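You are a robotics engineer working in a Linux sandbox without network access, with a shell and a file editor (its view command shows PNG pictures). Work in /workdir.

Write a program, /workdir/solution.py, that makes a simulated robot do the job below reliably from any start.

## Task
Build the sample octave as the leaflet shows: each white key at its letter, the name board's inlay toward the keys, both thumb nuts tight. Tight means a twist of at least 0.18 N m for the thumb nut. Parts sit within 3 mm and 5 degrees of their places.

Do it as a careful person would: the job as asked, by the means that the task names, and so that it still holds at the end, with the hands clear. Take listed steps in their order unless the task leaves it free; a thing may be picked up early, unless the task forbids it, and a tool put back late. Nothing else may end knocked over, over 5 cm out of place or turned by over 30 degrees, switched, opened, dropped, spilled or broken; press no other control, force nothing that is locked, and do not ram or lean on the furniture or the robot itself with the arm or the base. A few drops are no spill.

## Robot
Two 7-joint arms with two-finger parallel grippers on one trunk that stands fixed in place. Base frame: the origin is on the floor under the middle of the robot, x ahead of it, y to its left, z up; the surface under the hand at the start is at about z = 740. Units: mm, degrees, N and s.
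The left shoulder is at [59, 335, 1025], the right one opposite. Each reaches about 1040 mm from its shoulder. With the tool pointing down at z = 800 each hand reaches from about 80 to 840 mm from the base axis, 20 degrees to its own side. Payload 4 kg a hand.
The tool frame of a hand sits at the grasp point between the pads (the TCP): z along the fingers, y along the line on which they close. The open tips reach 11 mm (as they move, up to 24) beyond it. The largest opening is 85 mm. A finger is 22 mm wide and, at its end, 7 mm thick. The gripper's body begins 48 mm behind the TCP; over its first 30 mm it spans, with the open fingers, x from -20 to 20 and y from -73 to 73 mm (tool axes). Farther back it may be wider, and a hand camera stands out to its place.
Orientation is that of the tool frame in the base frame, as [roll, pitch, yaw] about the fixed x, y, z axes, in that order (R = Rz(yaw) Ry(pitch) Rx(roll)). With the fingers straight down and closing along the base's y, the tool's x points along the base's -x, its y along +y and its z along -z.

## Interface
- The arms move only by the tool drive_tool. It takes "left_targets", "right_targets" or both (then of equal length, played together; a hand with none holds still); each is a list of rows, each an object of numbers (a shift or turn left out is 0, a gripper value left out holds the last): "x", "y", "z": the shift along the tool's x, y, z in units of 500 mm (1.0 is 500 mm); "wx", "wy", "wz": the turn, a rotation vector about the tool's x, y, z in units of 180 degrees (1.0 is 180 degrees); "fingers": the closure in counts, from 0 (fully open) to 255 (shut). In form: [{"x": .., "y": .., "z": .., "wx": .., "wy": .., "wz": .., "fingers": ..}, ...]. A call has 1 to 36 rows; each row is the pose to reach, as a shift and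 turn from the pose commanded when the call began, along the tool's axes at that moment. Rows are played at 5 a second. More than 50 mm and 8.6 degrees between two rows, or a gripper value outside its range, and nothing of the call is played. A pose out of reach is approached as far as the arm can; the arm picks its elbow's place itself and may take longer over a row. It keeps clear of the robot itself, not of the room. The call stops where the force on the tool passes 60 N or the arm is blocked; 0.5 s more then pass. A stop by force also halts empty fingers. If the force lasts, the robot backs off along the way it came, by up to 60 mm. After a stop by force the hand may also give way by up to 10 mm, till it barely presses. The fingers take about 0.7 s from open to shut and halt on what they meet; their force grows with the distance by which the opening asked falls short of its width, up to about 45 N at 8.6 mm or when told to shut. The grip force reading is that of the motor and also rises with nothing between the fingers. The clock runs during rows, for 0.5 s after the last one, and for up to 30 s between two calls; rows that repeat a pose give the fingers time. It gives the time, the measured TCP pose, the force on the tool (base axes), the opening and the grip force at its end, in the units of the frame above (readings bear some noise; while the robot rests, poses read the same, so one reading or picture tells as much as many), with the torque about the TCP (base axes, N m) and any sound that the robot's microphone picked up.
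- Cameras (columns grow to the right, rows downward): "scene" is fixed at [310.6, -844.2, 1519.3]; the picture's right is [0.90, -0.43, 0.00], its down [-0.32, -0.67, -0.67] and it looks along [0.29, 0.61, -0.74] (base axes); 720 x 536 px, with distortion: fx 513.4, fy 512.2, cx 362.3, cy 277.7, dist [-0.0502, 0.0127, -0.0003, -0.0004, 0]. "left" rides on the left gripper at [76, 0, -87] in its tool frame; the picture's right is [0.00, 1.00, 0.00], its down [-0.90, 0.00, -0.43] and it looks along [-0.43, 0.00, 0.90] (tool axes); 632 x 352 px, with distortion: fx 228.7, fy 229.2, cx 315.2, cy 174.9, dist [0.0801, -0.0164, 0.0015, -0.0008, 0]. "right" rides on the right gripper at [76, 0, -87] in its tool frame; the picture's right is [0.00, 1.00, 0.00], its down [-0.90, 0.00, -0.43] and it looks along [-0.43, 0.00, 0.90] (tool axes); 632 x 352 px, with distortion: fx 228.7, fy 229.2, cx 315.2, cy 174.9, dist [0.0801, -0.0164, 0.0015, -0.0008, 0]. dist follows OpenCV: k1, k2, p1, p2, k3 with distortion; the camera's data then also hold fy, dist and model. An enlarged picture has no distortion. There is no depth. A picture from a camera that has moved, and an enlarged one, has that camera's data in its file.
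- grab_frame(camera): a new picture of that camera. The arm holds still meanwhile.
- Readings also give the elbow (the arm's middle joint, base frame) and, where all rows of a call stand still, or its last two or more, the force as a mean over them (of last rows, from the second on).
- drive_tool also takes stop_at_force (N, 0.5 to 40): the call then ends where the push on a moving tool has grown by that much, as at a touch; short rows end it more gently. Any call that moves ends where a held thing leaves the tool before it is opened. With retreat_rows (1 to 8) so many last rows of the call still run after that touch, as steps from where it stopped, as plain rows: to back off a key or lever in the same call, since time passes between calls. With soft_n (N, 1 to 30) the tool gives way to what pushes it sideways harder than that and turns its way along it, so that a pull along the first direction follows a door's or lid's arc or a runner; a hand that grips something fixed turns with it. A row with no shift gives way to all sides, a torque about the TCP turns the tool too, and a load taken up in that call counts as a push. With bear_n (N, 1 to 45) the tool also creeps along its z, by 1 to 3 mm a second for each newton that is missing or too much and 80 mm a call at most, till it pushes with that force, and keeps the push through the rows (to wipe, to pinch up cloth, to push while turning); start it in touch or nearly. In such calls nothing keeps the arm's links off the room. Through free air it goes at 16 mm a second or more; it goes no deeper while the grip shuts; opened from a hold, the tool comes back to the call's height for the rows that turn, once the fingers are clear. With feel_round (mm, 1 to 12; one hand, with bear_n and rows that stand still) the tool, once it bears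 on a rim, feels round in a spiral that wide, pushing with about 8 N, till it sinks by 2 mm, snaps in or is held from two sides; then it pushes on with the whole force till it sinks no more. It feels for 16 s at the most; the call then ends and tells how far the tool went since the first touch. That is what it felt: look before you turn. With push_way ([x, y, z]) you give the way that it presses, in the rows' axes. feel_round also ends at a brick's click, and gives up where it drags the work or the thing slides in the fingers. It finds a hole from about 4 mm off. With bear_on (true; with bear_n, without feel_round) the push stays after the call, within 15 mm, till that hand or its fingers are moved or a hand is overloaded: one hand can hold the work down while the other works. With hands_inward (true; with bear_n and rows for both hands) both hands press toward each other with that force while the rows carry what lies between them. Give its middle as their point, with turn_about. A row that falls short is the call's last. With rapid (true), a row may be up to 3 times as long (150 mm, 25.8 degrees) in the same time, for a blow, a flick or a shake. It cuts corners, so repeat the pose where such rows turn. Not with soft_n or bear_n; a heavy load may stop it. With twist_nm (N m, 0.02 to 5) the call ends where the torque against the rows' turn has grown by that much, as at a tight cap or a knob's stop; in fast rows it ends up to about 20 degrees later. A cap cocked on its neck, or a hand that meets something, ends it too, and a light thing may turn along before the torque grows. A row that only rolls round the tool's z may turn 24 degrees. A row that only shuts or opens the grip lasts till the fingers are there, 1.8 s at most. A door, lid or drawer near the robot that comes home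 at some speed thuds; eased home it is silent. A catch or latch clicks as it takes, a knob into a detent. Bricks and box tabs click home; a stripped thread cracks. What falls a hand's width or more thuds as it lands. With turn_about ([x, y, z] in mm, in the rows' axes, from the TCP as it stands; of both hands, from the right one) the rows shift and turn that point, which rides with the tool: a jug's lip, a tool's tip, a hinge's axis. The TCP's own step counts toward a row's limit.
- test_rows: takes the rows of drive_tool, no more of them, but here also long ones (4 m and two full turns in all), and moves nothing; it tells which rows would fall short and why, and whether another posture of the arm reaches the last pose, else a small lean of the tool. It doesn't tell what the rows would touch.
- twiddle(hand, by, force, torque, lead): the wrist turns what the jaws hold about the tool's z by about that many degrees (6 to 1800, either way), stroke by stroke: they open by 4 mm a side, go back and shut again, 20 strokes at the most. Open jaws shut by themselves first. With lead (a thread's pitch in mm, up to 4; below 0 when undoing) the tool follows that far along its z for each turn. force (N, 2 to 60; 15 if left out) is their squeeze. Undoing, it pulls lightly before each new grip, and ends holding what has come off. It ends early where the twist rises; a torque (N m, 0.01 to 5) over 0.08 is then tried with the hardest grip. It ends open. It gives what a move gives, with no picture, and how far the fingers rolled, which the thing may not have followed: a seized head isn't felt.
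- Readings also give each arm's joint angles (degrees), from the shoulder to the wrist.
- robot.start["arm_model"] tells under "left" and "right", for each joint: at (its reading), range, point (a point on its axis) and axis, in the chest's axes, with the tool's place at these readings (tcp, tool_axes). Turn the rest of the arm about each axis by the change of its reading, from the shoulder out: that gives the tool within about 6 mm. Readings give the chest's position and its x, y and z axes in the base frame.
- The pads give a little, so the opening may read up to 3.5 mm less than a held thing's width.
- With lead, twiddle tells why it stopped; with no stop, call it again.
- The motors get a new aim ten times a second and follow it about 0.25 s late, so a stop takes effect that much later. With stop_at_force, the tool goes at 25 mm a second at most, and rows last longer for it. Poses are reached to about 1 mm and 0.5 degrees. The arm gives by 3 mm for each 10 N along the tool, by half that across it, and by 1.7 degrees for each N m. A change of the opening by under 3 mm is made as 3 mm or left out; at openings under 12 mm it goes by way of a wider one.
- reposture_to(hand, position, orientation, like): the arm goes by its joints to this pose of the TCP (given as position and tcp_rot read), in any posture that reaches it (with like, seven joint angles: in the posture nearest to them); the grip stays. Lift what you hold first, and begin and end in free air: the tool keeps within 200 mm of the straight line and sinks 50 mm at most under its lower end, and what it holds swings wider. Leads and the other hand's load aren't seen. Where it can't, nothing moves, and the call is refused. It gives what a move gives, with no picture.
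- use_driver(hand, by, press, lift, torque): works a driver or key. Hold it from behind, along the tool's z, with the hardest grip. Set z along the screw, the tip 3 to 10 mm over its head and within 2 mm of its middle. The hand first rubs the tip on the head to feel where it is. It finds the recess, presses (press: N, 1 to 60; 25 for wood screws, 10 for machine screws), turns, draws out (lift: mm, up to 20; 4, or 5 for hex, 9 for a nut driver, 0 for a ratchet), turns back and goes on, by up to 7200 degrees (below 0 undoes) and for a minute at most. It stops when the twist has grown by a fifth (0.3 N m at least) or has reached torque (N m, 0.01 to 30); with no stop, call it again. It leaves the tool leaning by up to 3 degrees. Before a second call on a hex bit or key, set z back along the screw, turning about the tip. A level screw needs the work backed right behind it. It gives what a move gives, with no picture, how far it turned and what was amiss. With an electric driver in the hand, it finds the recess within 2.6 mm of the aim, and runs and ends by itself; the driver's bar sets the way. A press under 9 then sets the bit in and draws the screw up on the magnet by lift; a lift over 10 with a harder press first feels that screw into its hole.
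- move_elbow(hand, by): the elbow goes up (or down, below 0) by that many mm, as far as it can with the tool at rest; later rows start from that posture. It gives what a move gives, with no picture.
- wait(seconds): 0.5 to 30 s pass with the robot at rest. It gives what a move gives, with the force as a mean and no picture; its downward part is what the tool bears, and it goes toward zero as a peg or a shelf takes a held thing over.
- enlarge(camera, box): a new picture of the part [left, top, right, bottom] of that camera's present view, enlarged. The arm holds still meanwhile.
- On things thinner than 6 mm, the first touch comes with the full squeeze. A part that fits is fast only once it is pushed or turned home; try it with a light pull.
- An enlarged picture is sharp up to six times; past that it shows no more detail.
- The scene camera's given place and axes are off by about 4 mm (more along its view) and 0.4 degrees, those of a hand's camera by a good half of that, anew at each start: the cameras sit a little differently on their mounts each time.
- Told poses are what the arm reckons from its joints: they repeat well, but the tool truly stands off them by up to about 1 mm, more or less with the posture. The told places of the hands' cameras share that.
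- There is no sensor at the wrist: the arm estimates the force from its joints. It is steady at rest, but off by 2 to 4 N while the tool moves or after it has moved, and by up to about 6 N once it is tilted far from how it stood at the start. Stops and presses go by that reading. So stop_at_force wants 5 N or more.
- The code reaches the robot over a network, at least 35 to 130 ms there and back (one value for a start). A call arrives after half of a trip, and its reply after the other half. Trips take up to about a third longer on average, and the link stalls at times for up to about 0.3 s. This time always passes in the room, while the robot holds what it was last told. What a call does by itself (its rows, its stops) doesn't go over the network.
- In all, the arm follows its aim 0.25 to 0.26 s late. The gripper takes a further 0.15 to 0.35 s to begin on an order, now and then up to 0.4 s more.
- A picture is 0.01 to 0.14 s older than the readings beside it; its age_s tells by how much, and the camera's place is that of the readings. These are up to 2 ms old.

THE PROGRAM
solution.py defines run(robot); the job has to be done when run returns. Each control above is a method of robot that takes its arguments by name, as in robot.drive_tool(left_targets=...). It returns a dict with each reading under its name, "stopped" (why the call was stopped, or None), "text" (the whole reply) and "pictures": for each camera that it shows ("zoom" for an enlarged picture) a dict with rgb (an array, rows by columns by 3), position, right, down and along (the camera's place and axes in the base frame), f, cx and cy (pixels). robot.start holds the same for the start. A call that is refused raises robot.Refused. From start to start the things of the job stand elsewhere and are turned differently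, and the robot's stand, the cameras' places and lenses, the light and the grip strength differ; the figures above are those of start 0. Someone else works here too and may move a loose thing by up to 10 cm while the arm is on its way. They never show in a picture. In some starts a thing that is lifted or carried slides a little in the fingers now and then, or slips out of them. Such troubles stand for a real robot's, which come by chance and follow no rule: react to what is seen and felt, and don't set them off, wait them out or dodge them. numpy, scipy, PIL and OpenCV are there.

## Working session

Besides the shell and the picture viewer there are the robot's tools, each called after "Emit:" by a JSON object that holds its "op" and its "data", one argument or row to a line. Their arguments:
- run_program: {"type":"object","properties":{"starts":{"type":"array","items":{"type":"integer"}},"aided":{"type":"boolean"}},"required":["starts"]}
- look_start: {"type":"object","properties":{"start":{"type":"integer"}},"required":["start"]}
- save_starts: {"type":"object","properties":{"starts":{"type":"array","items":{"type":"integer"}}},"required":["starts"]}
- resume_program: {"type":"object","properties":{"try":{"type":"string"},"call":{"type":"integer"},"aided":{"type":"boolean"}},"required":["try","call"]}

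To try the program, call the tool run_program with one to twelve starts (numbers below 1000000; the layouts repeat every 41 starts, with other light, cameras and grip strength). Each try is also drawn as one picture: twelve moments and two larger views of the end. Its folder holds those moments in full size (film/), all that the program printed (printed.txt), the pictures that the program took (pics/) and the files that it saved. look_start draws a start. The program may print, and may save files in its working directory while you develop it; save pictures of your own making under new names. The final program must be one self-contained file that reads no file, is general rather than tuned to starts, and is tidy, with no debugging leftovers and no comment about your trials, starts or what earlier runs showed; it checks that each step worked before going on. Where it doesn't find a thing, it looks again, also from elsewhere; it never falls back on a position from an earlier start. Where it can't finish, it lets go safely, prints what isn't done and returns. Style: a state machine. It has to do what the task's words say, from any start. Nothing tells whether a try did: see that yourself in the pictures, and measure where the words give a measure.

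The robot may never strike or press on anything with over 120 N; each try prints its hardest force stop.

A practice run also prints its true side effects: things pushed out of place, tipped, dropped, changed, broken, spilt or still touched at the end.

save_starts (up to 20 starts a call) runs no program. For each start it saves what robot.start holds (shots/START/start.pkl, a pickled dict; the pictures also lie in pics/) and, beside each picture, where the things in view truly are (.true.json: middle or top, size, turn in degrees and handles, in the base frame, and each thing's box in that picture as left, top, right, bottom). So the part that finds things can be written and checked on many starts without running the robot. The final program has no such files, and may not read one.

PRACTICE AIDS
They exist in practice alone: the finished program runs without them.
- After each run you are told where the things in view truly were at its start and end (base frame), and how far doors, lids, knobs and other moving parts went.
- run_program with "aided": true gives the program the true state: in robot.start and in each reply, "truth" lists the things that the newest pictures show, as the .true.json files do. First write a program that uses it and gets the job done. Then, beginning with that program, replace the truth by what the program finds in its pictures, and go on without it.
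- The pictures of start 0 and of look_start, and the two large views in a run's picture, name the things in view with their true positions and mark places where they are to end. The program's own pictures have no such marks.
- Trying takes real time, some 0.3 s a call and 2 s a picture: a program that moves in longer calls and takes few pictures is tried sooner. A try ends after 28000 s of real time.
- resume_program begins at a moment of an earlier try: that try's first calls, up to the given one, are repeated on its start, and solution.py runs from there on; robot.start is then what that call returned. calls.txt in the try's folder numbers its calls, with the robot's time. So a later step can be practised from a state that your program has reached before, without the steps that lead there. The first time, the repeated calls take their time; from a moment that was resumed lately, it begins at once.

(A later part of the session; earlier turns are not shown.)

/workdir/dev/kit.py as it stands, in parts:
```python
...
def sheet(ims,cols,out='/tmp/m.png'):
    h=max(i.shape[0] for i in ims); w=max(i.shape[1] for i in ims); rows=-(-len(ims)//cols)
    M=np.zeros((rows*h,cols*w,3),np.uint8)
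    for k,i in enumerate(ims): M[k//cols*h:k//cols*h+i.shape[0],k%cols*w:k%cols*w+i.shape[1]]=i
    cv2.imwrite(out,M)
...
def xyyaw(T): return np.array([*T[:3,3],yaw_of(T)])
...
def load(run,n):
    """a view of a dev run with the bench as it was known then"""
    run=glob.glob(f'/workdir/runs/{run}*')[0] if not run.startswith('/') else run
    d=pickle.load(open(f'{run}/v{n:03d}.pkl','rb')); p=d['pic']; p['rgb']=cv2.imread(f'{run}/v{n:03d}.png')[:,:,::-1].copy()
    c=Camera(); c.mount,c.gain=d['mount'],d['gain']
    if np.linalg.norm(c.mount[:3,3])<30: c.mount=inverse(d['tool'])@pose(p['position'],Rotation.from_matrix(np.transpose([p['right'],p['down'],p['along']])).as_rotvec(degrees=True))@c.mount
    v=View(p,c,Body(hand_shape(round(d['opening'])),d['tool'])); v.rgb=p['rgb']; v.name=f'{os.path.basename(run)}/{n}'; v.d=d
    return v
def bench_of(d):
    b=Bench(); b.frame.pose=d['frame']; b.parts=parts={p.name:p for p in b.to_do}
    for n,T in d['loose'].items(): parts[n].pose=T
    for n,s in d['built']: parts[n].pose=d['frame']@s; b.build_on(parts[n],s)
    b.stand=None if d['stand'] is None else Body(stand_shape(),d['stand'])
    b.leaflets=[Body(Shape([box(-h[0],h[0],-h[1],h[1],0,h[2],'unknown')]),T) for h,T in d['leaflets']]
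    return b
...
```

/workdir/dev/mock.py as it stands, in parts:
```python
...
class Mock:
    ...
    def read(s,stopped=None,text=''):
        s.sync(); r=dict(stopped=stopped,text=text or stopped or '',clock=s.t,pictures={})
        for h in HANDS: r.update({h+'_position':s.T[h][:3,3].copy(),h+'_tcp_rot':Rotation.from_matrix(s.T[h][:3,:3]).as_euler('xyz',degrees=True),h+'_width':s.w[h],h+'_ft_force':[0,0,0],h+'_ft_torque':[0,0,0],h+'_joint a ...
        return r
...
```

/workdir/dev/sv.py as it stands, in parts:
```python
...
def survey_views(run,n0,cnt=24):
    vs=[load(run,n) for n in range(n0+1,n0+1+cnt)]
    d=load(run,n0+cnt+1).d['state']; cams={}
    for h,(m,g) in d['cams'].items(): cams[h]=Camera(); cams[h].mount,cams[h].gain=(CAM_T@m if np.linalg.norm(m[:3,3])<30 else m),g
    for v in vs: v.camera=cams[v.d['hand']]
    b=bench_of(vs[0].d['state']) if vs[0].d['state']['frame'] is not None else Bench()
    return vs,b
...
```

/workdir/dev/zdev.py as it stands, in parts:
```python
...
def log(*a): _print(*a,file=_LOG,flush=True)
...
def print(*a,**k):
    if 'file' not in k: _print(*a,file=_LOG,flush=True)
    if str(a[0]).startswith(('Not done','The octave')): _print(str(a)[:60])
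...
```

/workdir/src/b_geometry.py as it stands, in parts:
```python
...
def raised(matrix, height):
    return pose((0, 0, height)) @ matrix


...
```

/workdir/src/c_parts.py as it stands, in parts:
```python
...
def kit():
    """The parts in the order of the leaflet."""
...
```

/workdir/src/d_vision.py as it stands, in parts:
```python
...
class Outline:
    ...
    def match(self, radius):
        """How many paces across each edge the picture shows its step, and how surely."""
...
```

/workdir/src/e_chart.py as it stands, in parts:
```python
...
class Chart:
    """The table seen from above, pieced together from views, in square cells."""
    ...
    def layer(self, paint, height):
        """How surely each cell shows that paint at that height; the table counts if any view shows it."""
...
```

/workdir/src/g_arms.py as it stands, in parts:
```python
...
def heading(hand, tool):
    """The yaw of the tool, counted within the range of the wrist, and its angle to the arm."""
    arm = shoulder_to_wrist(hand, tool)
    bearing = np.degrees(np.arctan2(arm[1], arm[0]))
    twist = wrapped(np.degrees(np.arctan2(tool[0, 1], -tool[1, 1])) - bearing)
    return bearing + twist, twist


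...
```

```bash
cd /workdir && cat dev/mock.py; cat dev/kit.py; cat dev/sv.py; cat dev/ed.py
```

```text
"""offline stand-in for the robot: python3 dev/mock.py state.pkl [event ...]; runs /workdir/solution.py in /tmp/mock
events: drop:N[:roll[:dx:dy]] (N-th lift loses the part), move:N:dx:dy (N-th descent), slide:N:dx:pitch, skip:K (first K parts are built), stop:K"""
import sys,os,shutil,pickle
state=pickle.load(open(sys.argv[1],'rb')); EV=[a.split(':') for a in sys.argv[2:]]
D=os.environ.get('D','/tmp/mock'); shutil.rmtree(D,ignore_errors=True); os.makedirs(D); os.chdir(D)
exec(compile(open('/workdir/solution.py').read(),'solution.py','exec'))
CAM_T=np.eye(4); CAM_T[:3,:3]=Rotation.from_matrix(np.array([[0,1,0],[-.902,0,-.431],[-.431,0,.902]]).T).as_matrix(); CAM_T[:3,3]=(76,0,-87)
def ev(kind,n): return next(([float(x) for x in e[2:]] for e in EV if e[0]==kind and int(e[1])==n),None)
def lowest(b): return min(moved(b.pose,np.vstack([s.lower,s.upper]))[:,2].min() for s in b.shape.solids)
class Mock:
    class Refused(Exception): pass
    def __init__(s):
        s.frame=Part('frame',FRAME,frame_shape(),[]); s.frame.pose=state['frame']; s.parts=kit(); s.on={}
        for p in s.parts: p.pose=state['loose'].get(p.name)
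        for n,T in state['built']: s.on[next(p for p in s.parts if p.name==n)]=T
        s.other=[Body(stand_shape(),state['stand'])]; s.T={h:rest_pose(h) for h in HANDS}; s.w={h:85. for h in HANDS}; s.held={}; s.t=0; s.lifts=0; s.desc=0; s.age=0
        s.start=s.read()
    def sync(s):
        for h,(p,H) in s.held.items(): p.pose=s.T[h]@H
        for p,T in s.on.items(): p.pose=s.frame.pose@T
    def read(s,stopped=None,text=''):
        s.sync(); r=dict(stopped=stopped,text=text or stopped or '',clock=s.t,pictures={})
        for h in HANDS: r.update({h+'_position':s.T[h][:3,3].copy(),h+'_tcp_rot':Rotation.from_matrix(s.T[h][:3,:3]).as_euler('xyz',degrees=True),h+'_width':s.w[h],h+'_ft_force':[0,0,0],h+'_ft_torque':[0,0,0],h+'_joint angles':[0]*7})
        return r
    def reposture_to(s,hand,position,orientation,like=None):
        s.T[hand]=pose(position,Rotation.from_euler('xyz',orientation,degrees=True).as_rotvec(degrees=True)); return s.read()
    def wait(s,seconds): return s.read()
    def fall(s,p):
        for T in [T for q in s.parts if q.kind is p.kind for T in q.seats]:
            d=inverse(s.frame.pose@T)@p.pose
            if np.linalg.norm(d[:2,3])<3.5 and abs(d[2,3])<25 and (p.kind is NUT or np.linalg.norm(turn_of(d))<4): s.on[p]=T; return
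        a=p.pose[:3,:3]; k=abs(a[2]).argmax(); up=a[:,k]*np.sign(a[2,k]); ax=np.cross(up,(0,0,1))
        p.pose=pose(p.pose[:3,3])@pose(turn=unit(ax)*np.degrees(np.arcsin(np.linalg.norm(ax))))@pose(-p.pose[:3,3])@p.pose
        others=np.vstack([b.boxes() for b in [s.frame,*s.parts] if b is not p])
        while lowest(p)>TABLE+.25 and clearance(p.boxes(),others)>.3: p.pose=raised(p.pose,-.25)
        if lowest(p)<TABLE: p.pose=raised(p.pose,TABLE-lowest(p))
    def fingers(s,h,c):
        w=float(np.interp(c,(0,60,120,160,190,220,255),(85,65.2,45.2,31.5,21.2,11.2,0)))
        if h in s.held:
            if w>s.w[h]:
                p=s.held.pop(h)[0]
                if p is not s.frame and not any(q is p for q,_ in s.held.values()): s.fall(p)
                s.w[h]=w
            return
        if w<s.w[h]:
            for p in [*s.parts,s.frame]:
                spans=[]
                for x in(-7,0,7):
                  for back in (2,6):
                    o=[moved(inverse(p.pose)@s.T[h],(x,k*s.w[h]/2,fingertip(s.w[h])-back)) for k in(1,-1)]
                    spans.append([p.shape.cast(a,unit(b-a)[None])[0][0] for a,b in(o,o[::-1])])
                a,b=np.min(spans,0)
                if a+b<s.w[h] and s.w[h]-a-b>w:
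                    p.pose=pose(s.T[h][:3,1]*(a-b)/2)@p.pose; s.on.pop(p,None)
                    s.held[h]=(p,inverse(s.T[h])@p.pose); s.w[h]=s.w[h]-a-b; s.lifts+=p is not s.frame; s.age=0; return
        s.w[h]=w
    def drive_tool(s,left_targets=None,right_targets=None,**kw):
        for h,rows in(('left',left_targets),('right',right_targets)):
            if not rows: continue
            assert len(rows)<=36; T0=s.T[h]; last=np.eye(4)
            if 'stop_at_force' in kw and h not in s.held:
                s.desc+=1; e=ev('move',s.desc)
                if e:
                    p=min(s.parts,key=lambda p:clearance(p.boxes(),hand_boxes(raised(T0,-60),1),200)); p.pose=pose((*e,0))@p.pose
            for k,r in enumerate(rows):
                M=pose([500*r.get(a,0) for a in 'xyz'],[180*r.get(a,0) for a in('wx','wy','wz')]); d=inverse(last)@M; last=M
                if np.linalg.norm(d[:3,3])>50 or np.linalg.norm(turn_of(d))>8.6: raise Exception('row too long')
                s.T[h]=T0@M; s.t+=.2; s.sync()
                if 'fingers' in r: s.fingers(h,r['fingers'])
                if not reaches(h,s.T[h]) and k==len(rows)-1: log('   MOCK out of reach',h,s.T[h][:3,3])
                mine=[p for p,_ in s.held.values()]
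                for b in [s.frame,*s.parts,*s.other]:
                    if b not in mine and not (b in s.on and b.kind is NATURAL and any(p.kind is SLIP for p in mine)) and clearance(hand_boxes(s.T[h],s.w[h]),b.boxes())<-2:
                        if 'stop_at_force' in kw: return s.read('the force on the tool changed by as much as was asked')
                        log('   MOCK hand hits',getattr(b,'name','stand'),h,k)
                if h in s.held and s.held[h][0] is not s.frame:
                    s.age+=1; p,H=s.held[h]; e=ev('drop',s.lifts)
                    if e is not None and s.age==12:
                        e+=[0,0,0]; del s.held[h]; s.w[h]=0; p.pose=pose((e[1],e[2],0))@p.pose@pose(turn=(e[0],0,0)); s.fall(p); return s.read('the held thing left the tool')
                    e=ev('slide',s.lifts)
                    if e and s.age==12: s.held[h]=(p,pose((e[0],0,15),(0,e[1],0))@pose((0,0,-15))@H)
        return s.read()
    def twiddle(s,hand,by,**kw):
        p=s.held.pop(hand)[0]; s.fall(p); s.w[hand]+=8
        return {**s.read(text='stopped: the twist at the wrist rose to the torque asked for'),'fingers rolled':1970.}
    def enlarge(s,camera,box):
        s.sync(); k=632/(box[2]-box[0]); C=s.T[camera]@CAM_T@pose((1,-1,2),(.1,.1,0)); told=s.T[camera]@CAM_T; H=int((box[3]-box[1])*k)
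        pic=dict(rgb=np.zeros((H,632,3),np.uint8),position=C[:3,3],right=C[:3,0],down=C[:3,1],along=C[:3,2],f=228.7*k,cx=(315.2-box[0])*k,cy=(174.9-box[1])*k)
        v=View(pic,Camera(),Body(hand_shape(round(s.w[camera])),s.T[camera]))
        px=np.stack(np.meshgrid(np.arange(632.),np.arange(float(H))),-1).reshape(-1,2); rays=v.rays(px); bodies=[s.frame,*s.parts,*s.other]
        dist=(TABLE-C[2,3])/np.minimum(rays[:,2],-1e-6); col=np.tile(np.array(COLOURS['table'],float),(len(px),1)); hit=C[:3,3]+rays*dist[:,None]; col[(hit[:,0]<200)|(hit[:,0]>1000)]=(60,60,66)
        table=np.array([c if n!='unknown' else (50,50,45) for n,c in COLOURS.items()],float)
        for b in [*bodies,v.hand]:
            for sol in range(len(b.shape.solids)):
                P=moved(b.pose,np.vstack(b.shape.solids[sol][:2]))
                if (moved(inverse(C),P)[:,2]<5).all(): continue
                u=v.project(P); lo=np.maximum(u.min(0).astype(int)-1,0); hi=np.minimum(u.max(0).astype(int)+2,(632,H))
                if (hi<=lo).any(): continue
                idx=(np.arange(lo[1],hi[1])[:,None]*632+np.arange(lo[0],hi[0])).ravel(); N=b.shape.normals[sol]; n=int((abs(N).sum(1)>0).sum()); N=N[:n]
                sl=rays[idx]@(b.pose[:3,:3]@N.T)+1e-12; cr=(b.shape.offsets[sol][:n]-N@moved(inverse(b.pose),C[:3,3]))/sl; en=np.where(sl<0,cr,-np.inf); f=en.argmax(1); e=en.max(1)
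                ok=(e>0)&(e<np.where(sl>0,cr,np.inf).min(1))&(e<dist[idx]); dist[idx[ok]]=e[ok]
                col[idx[ok]]=table[b.shape.paints[sol]]*(.4+.6*np.clip(N[f[ok]]@b.pose[2,:3],0,1))[:,None]
        pic.update(rgb=np.uint8(cv2.GaussianBlur(col.reshape(H,632,3),(0,0),.7)),position=told[:3,3],right=told[:3,0],down=told[:3,1],along=told[:3,2])
        if any(e[0]=='stop' and len(s.on)>=int(e[1]) for e in EV): _print('stopped with',[p.name for p in s.on]); os._exit(0)
        return dict(stopped=None,text='',pictures={'zoom':pic})
m=Mock()
if state['built']:
    _init=Bench.__init__
    def _i(b):
        _init(b)
        for n,T in state['built']: b.build_on(next(p for p in b.to_do if p.name==n),T)
    Bench.__init__=_i
run(m); _print('on frame:',len(m.on),[p.name for p,T in m.on.items() if not any(T is t for t in p.seats)])
"""offline helpers: loads the sources into this namespace"""
import sys,glob,pickle,json,time,os
for _f in sorted(glob.glob('/workdir/src/[a-z]_*.py')): exec(compile(open(_f).read(),_f,'exec'))
np.set_printoptions(precision=2,suppress=True,linewidth=170)
CAM_T=np.eye(4); CAM_T[:3,:3]=Rotation.from_matrix(np.array([[0,1,0],[-.902,0,-.431],[-.431,0,.902]]).T).as_matrix(); CAM_T[:3,3]=(76,0,-87)
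def oldview(path,cams,opening=85):
    p=pickle.load(open(path,'rb'))
    if 'dist' in p:
        K=np.array([[p['f'],0,p['cx']],[0,p['fy'],p['cy']],[0,0,1]]); K2=K.copy(); K2[1,1]=p['f']
        p['rgb']=cv2.undistort(p['rgb'],K,np.array(p['dist']),None,K2)
    v=View(p,cams[p['hand']],None); v.hand=Body(hand_shape(opening),v.told@inverse(CAM_T)); v.name=os.path.basename(path)[:-4]; v.rgb=p['rgb']
    return v
def draw(v,bodies,scene,sc=2,radius=2):
    im=cv2.resize(v.rgb[:,:,::-1],None,fx=sc,fy=sc,interpolation=cv2.INTER_CUBIC)
    for o in outlines(bodies,[v],scene):
        off,sure=o.match(radius)
        for u,a,s in zip(o.locate()[1],off,sure):
            c=(255,0,255) if s>.5 and abs(a)<1.3 else (255,255,0)
            cv2.circle(im,tuple(np.round(((u+.5)*sc-.5)*16).astype(int)),18,c,-1,cv2.LINE_AA,4)
    cv2.putText(im,v.name,(4,16),0,.6,(0,255,255),1)
    return im
def sheet(ims,cols,out='/tmp/m.png'):
    h=max(i.shape[0] for i in ims); w=max(i.shape[1] for i in ims); rows=-(-len(ims)//cols)
    M=np.zeros((rows*h,cols*w,3),np.uint8)
    for k,i in enumerate(ims): M[k//cols*h:k//cols*h+i.shape[0],k%cols*w:k%cols*w+i.shape[1]]=i
    cv2.imwrite(out,M)
def truth(s):
    out={}
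    for f in glob.glob(f'/workdir/shots/{s}/pics/*.true.json'):
        d=json.load(open(f)); d=d if isinstance(d,list) else d.get('things',d)
        for t in d: out[json.dumps({k:v for k,v in t.items() if 'box' not in k})]=t
    return list(out.values())
def xyyaw(T): return np.array([*T[:3,3],yaw_of(T)])
import inspect
def defaults(fn):
    d={k:p.default for k,p in inspect.signature(fn).parameters.items() if p.default is not inspect._empty}
    if fn.__name__ in('natural_shape','sharp_shape'):
        d={**{k:p.default for k,p in inspect.signature(key_stick).parameters.items() if p.default is not inspect._empty},**d}
    return d
def dimfit(items,views,scene,free,par,radii=(3,2,2,1.5),cams=(),jit=(.5,.5,.5,.05,.05,.05),slack=(3,3,.01,.001,.001,1),prior=2.):
    """items: (body, builder(par)->Shape); free: names in par. every view gets its own small pose error"""
    par=dict(par); x0=np.array([par[k] for k in free],float); nb,nv,nf=len(items),len(views),len(free)
    sig=np.concatenate([getattr(b,'slack',slack) for b,_ in items]+[jit]*nv+[(3,3,3,.3,.3,.3)]*len(cams)+[[prior]*nf]); st=1/sig**2; ch=np.zeros(len(st))
    for radius in radii:
        rows,offs,tr=[],[],[]
        for i,(b,mk) in enumerate(items):
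            b.shape=mk(par); D=[]
            for k in free:
                for e in(1e-3,-1e-3):
                    s=mk({**par,k:par[k]+e}).stations
                    if s.shape==b.shape.stations.shape: break
                D.append((s[:,0]-b.shape.stations[:,0])/e)
            for j,v in enumerate(views):
                o=Outline(b,v,scene)
                if len(o.index)<4: continue
                J=np.zeros((len(o.index),len(st))); S=o.slopes(b.pose); J[:,6*i:6*i+6]=S
                C=-o.slopes(v.pose); J[:,6*(nb+j):6*(nb+j)+6]=C
                if v.camera in cams: q=6*(nb+nv+cams.index(v.camera)); J[:,q:q+6]=C
                for q,d in enumerate(D): J[:,len(st)-nf+q]=(S[:,:3]*d[o.index]).sum(1)
                a,s=o.match(radius); rows.append(J);offs.append(a);tr.append(s)
        rows,offs,tr=np.vstack(rows),np.concatenate(offs),np.concatenate(tr); step=0*ch
        for sc in(radius,radius/2,radius/3,radius/3):
            w=tr/(1+((offs-rows@step)/sc)**2); H=rows.T@(w[:,None]*rows)+np.diag(st)
            step=np.linalg.solve(H,rows.T@(w*offs)-st*ch)
        ch+=step; m=step[:len(st)-nf].reshape(-1,2,3)
        for i,(b,_) in enumerate(items): b.pose=b.pose@pose(*m[i])
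        for j,v in enumerate(views): v.told=v.told@pose(*m[nb+j])
        for j,c in enumerate(cams): c.mount=c.mount@pose(*m[nb+nv+j])
        for q,k in enumerate(free): par[k]+=step[len(st)-nf+q]
    for b,mk in items: b.shape=mk(par)
    sd=np.sqrt(np.diag(np.linalg.inv(H)))[len(st)-nf:]*.5
    print('n',len(offs),'good',np.mean(tr*(abs(offs-rows@step)<1.3)).round(2),'med',np.median(abs(offs-rows@step)[tr>.5]).round(2))
    print('  '.join(f'{k}={par[k]:.2f}({s:.2f})' for k,s in zip(free,sd)))
    return par
def load(run,n):
    """a view of a dev run with the bench as it was known then"""
    run=glob.glob(f'/workdir/runs/{run}*')[0] if not run.startswith('/') else run
    d=pickle.load(open(f'{run}/v{n:03d}.pkl','rb')); p=d['pic']; p['rgb']=cv2.imread(f'{run}/v{n:03d}.png')[:,:,::-1].copy()
    c=Camera(); c.mount,c.gain=d['mount'],d['gain']
    if np.linalg.norm(c.mount[:3,3])<30: c.mount=inverse(d['tool'])@pose(p['position'],Rotation.from_matrix(np.transpose([p['right'],p['down'],p['along']])).as_rotvec(degrees=True))@c.mount
    v=View(p,c,Body(hand_shape(round(d['opening'])),d['tool'])); v.rgb=p['rgb']; v.name=f'{os.path.basename(run)}/{n}'; v.d=d
    return v
def bench_of(d):
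    b=Bench(); b.frame.pose=d['frame']; b.parts=parts={p.name:p for p in b.to_do}
    for n,T in d['loose'].items(): parts[n].pose=T
    for n,s in d['built']: parts[n].pose=d['frame']@s; b.build_on(parts[n],s)
    b.stand=None if d['stand'] is None else Body(stand_shape(),d['stand'])
    b.leaflets=[Body(Shape([box(-h[0],h[0],-h[1],h[1],0,h[2],'unknown')]),T) for h,T in d['leaflets']]
    return b
def show(run,n,sc=1.5):
    v=load(run,n); st=v.d['state']; b=bench_of(st)
    if st['hold'] is not None: b.parts[st['transfer'][0]].pose=v.tool@inverse(st['hold'])
    return draw(v,b.bodies(),b.bodies(),sc)
"""offline survey replays: sv.py run:firstpic ..."""
exec(open('/workdir/dev/kit.py').read())
def survey_views(run,n0,cnt=24):
    vs=[load(run,n) for n in range(n0+1,n0+1+cnt)]
    d=load(run,n0+cnt+1).d['state']; cams={}
    for h,(m,g) in d['cams'].items(): cams[h]=Camera(); cams[h].mount,cams[h].gain=(CAM_T@m if np.linalg.norm(m[:3,3])<30 else m),g
    for v in vs: v.camera=cams[v.d['hand']]
    b=bench_of(vs[0].d['state']) if vs[0].d['state']['frame'] is not None else Bench()
    return vs,b
def blocks_report(vs,b):
    ch=b.chart
    for sc,place in ch.candidates(block_shape(1),4):
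        tr=[Body(block_shape(1),place@upright(0,0,0,y)) for y in (0,180)]
        sh=[settle(t,vs,b.bodies(),12) for t in tr]
        print('  cand %.2f'%sc,[(xyyaw(t.pose)[[0,1,3]].round().tolist(),round(s,2)) for t,s in zip(tr,sh)])
if __name__=='__main__':
  for a in sys.argv[1:]:
    run,n=a.split(':'); vs,b=survey_views(run,int(n)); b.find_frame(vs)
    orig=Bench.find_blocks
    def fb(self,parts,e): orig(self,parts,e); print([round(groove_side(p,vs),2) for p in parts if p.pose is not None])
    Bench.find_blocks=fb; b.find_parts(); Bench.find_blocks=orig
    print(a,' '.join(f"{p.name}:{'-' if p.pose is None else xyyaw(p.pose)[[0,1,3]].round().astype(int)}" for p in b.to_do if p.pose is None or p.kind in(BLOCK,SLIP)))
def sub(p,old,new):
    s=open(p).read(); assert s.count(old)==1,(p,old,s.count(old)); open(p,'w').write(s.replace(old,new))
def between(p,a,b,new):
    s=open(p).read(); i=s.index(a); j=s.index(b,i) if b else len(s); open(p,'w').write(s[:i]+new+s[j:])
G,P,V,C,B,A,L,J=('/workdir/src/'+n+'.py' for n in('b_geometry','c_parts','d_vision','e_chart','f_bench','g_arms','h_plan','i_job')); Z='/workdir/dev/zdev.py'
```

```bash
cd /workdir && cat > /tmp/t.py <<'EOF'
exec(open('/workdir/dev/kit.py').read())
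d=pickle.load(open('/workdir/runs/022_start48/st0265_carry.pkl','rb')); b=bench_of(d); v=load('022_start48',90)
part=b.parts['stop rail']; hold=d['hold']; start=raised(v.tool,20); n,g,target,*_=d['transfer']
print(xyyaw(start),xyyaw(target),[ (l.shape.high,xyyaw(l.pose)) for l in b.leaflets])
print(heading('right',start),heading('right',target@hold))
for name in ('022_start48',):
  for f in sorted(glob.glob(f'/workdir/runs/{name}/st*_carry.pkl'))[-9:]:
    d2=pickle.load(open(f,'rb')); print(f[-16:],d2['transfer'][0],xyyaw(d2['transfer'][2]))
EOF
python3 /tmp/t.py; grep -n "== stop rail" runs/022_start48/log.txt | cut -c1-200
```

```text
[ 602.5 -637.2  787.1  -19. ] [ 660.   -520.    740.   -108.55] [(array([[151., 168., 300.]]), array([ 866., -801.,  740.,   90.])), (array([[190.38, 174.34, 300.  ]]), array([1033.19,  -10.95,  740.  ,   88.79])), (array([[ 78.98,  28.62, 300.  ]]), array([903.86, 748.55, 740.  ,  76.37])), (array([[ 19.,  20., 300.]]), array([922., 589., 740.,  90.])), (array([[156., 104., 300.]]), array([1098.,  736.,  740.,   90.])), (array([[ 44.,  46., 300.]]), array([1138., -944.,  740.,   90.]))]
(np.float64(-19.027834731054938), np.float64(10.68855164467314)) (np.float64(70.97216522194435), np.float64(89.6700087426155))
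st0265_carry.pkl stop rail [ 660.   -520.    740.   -108.55]
st0327_carry.pkl stop rail [626.38 -80.49 804.03  88.17]
st0342_carry.pkl left thumb nut [630.35  21.55 819.3   -1.7 ]
st0360_carry.pkl right thumb nut [ 740.   -520.    740.     88.61]
st0374_carry.pkl right thumb nut [ 625.02 -181.41  819.3    88.61]
st0392_carry.pkl bass key block [447.61  28.08 754.    -1.59]
st0407_carry.pkl treble key block [ 440.   -177.43  754.     -1.53]
st0422_carry.pkl key slip [347.64 -70.88 754.    88.39]
st0437_carry.pkl name board [512.51 -76.73 801.    88.55]
271:== stop rail right at [ 577.92 -628.71  161.33] grip [-24.99  -0.    26.81] z [-0.14  0.   -0.99] flip True cost 5.7 to [625.88 -81.06 -91.83] seat 0 cpu 0.1
291:== stop rail right at [ 659.26 -520.55   70.86] grip [25.    0.   26.58] z [ 0.  0. -1.] flip False cost 0.0 to [626.38 -80.49  88.17] seat 0 cpu 0.6
```

```bash
cd /workdir && cat > /tmp/t.py <<'EOF'
exec(open('/workdir/dev/sv.py').read().split("if __name__")[0])
vs,b=survey_views('022_start48',2,32)
ch=Chart(vs)
im=np.dstack([ch.layer('black',0),ch.layer('table',0),ch.layer('white',0)])[::-1,::-1]
sc=cv2.imread('/workdir/shots/7/pics/000_scene.png')
sheet([np.uint8(255*im),cv2.resize(sc,None,fx=1.2,fy=1.2)],2)
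EOF
python3 /tmp/t.py
```

```text
(no output)
```

View /tmp/m.png

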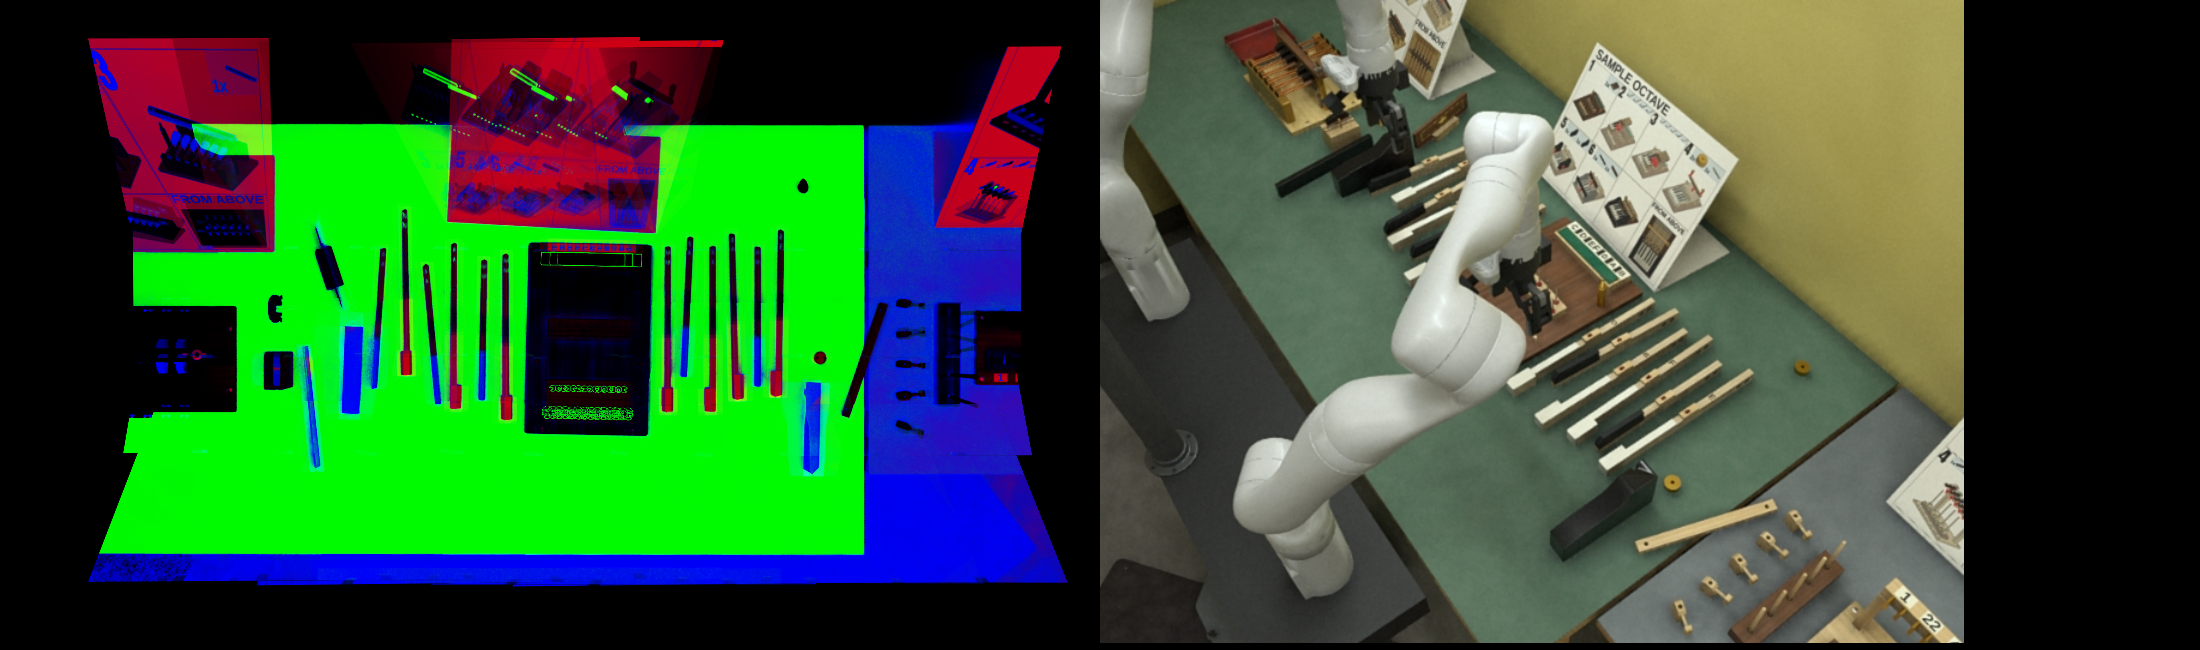

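```bash
cd /workdir && python3 - <<'EOF'
import cv2,numpy as np,json
ims=[]
for s in range(20):
    im=cv2.imread(f'shots/{s}/pics/000_scene.png'); ims.append(cv2.putText(im[236:536,340:720].copy(),str(s),(4,20),0,.7,(0,255,255),2))
cv2.imwrite('/tmp/m.png',np.vstack([np.hstack(ims[k:k+5]) for k in range(0,20,5)]))
EOF
```

```text
(no output)
```

View /tmp/m.png

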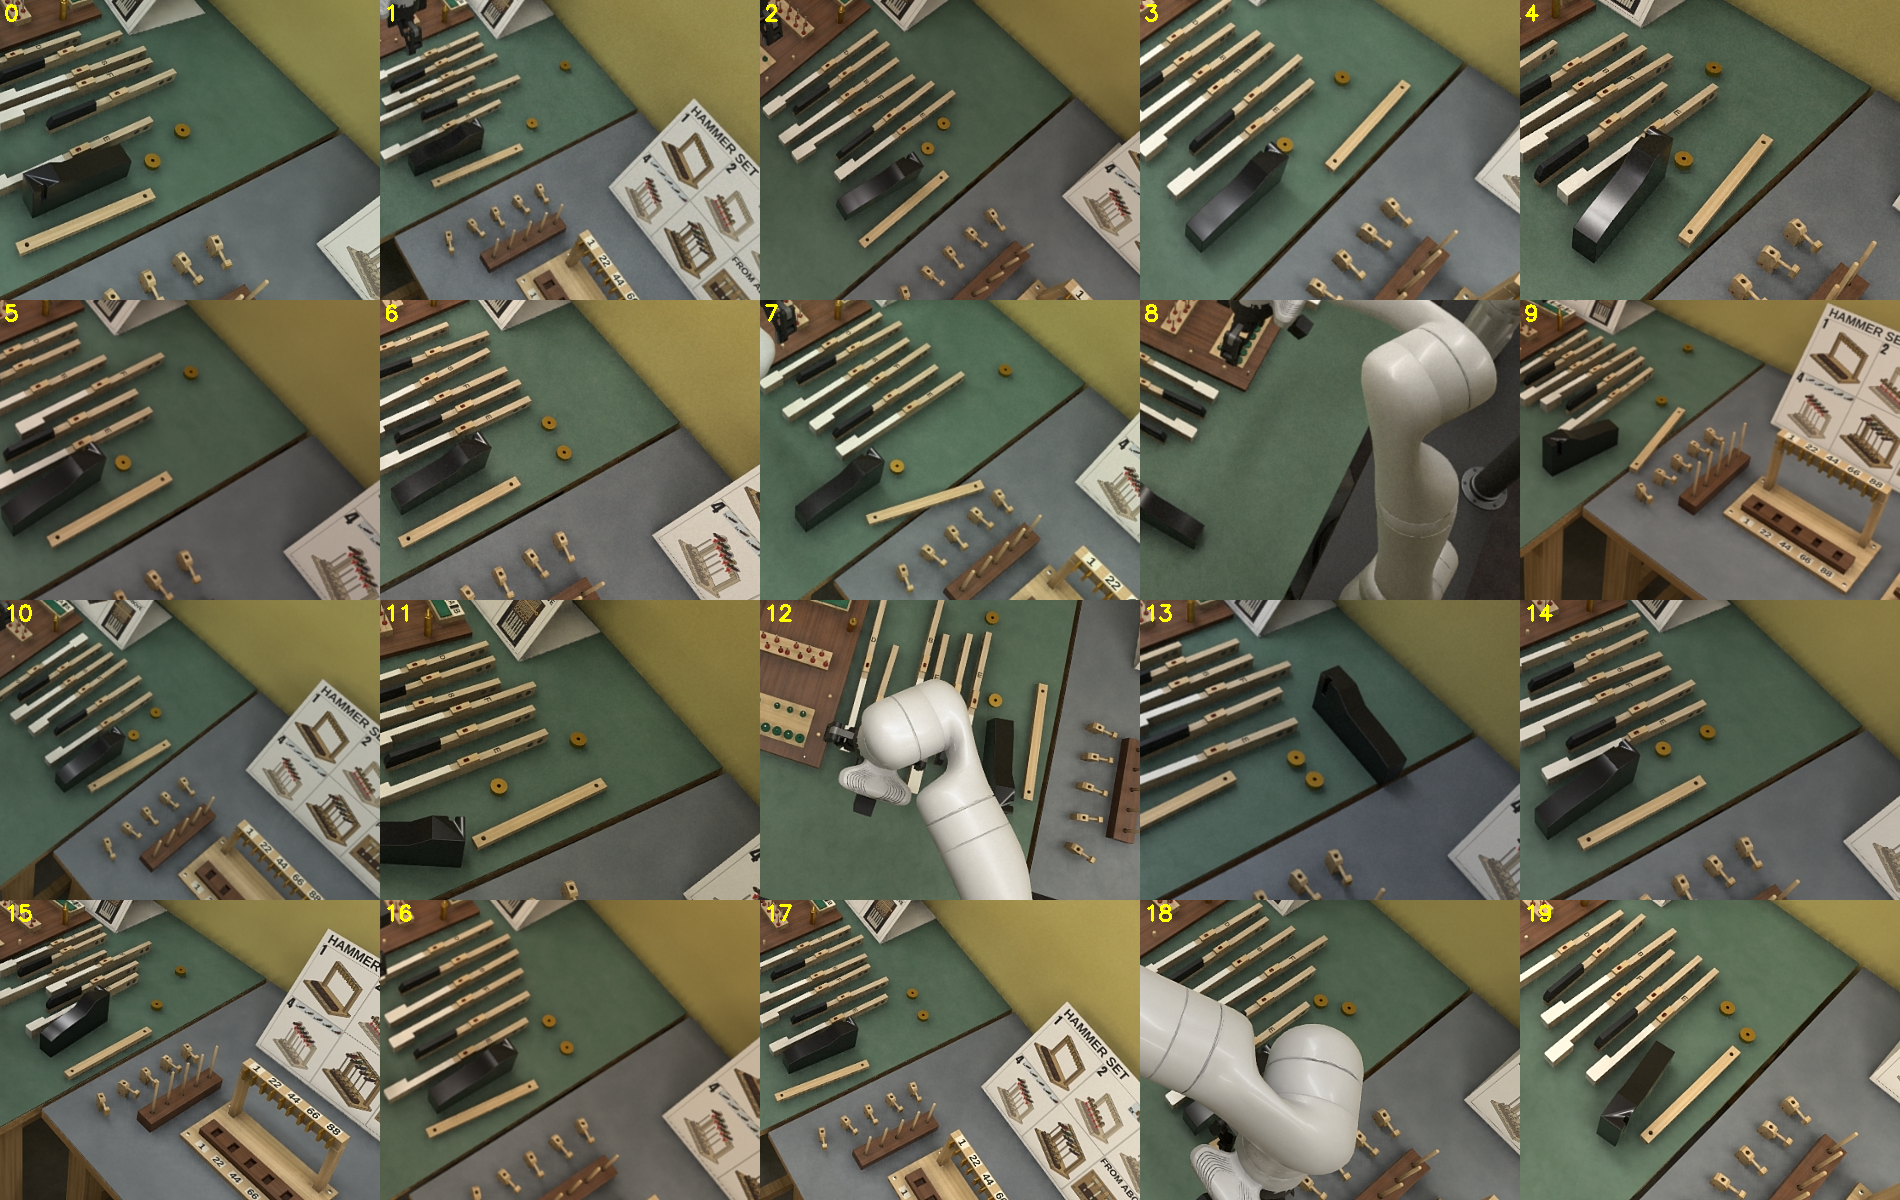

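```bash
cd /workdir && git -C /workdir status 2>&1 | head -1; cp -r src /tmp/src_022; python3 - <<'EOF'
import re,glob,collections,numpy as np
res=collections.defaultdict(list)
for f in sorted(glob.glob('runs/02[12]*/log.txt')+glob.glob('runs/020*/log.txt')):
    for l in open(f):
        m=re.match(r'== (.+?) (left|right) at',l)
        if m: name=re.sub(r' [A-G1-5]$','',m[1]).split()[-1]
        m=re.match(r'\s+like \S+ (\d+) q ([\d.]+) slid \[(.*?)\]',l)
        if m: res[name].append(float(m[2]))
for k,v in res.items(): print(k,len(v),np.sort(v)[:8],np.median(v))
EOF
```

```text
bash: line 170: git: command not found
rail 9 [0.39 0.39 0.44 0.44 0.45 0.46 0.53 0.64] 0.45
nut 33 [0.3  0.34 0.36 0.41 0.42 0.43 0.44 0.48] 0.56
block 29 [0.43 0.44 0.57 0.58 0.6  0.61 0.62 0.63] 0.66
slip 9 [0.26 0.66 0.67 0.73 0.73 0.76 0.76 0.79] 0.73
board 8 [0.37 0.46 0.48 0.49 0.51 0.51 0.53 0.54] 0.5
key 50 [0.51 0.53 0.6  0.61 0.62 0.67 0.68 0.69] 0.74
sharp 32 [0.59 0.61 0.61 0.63 0.63 0.63 0.63 0.64] 0.68
```

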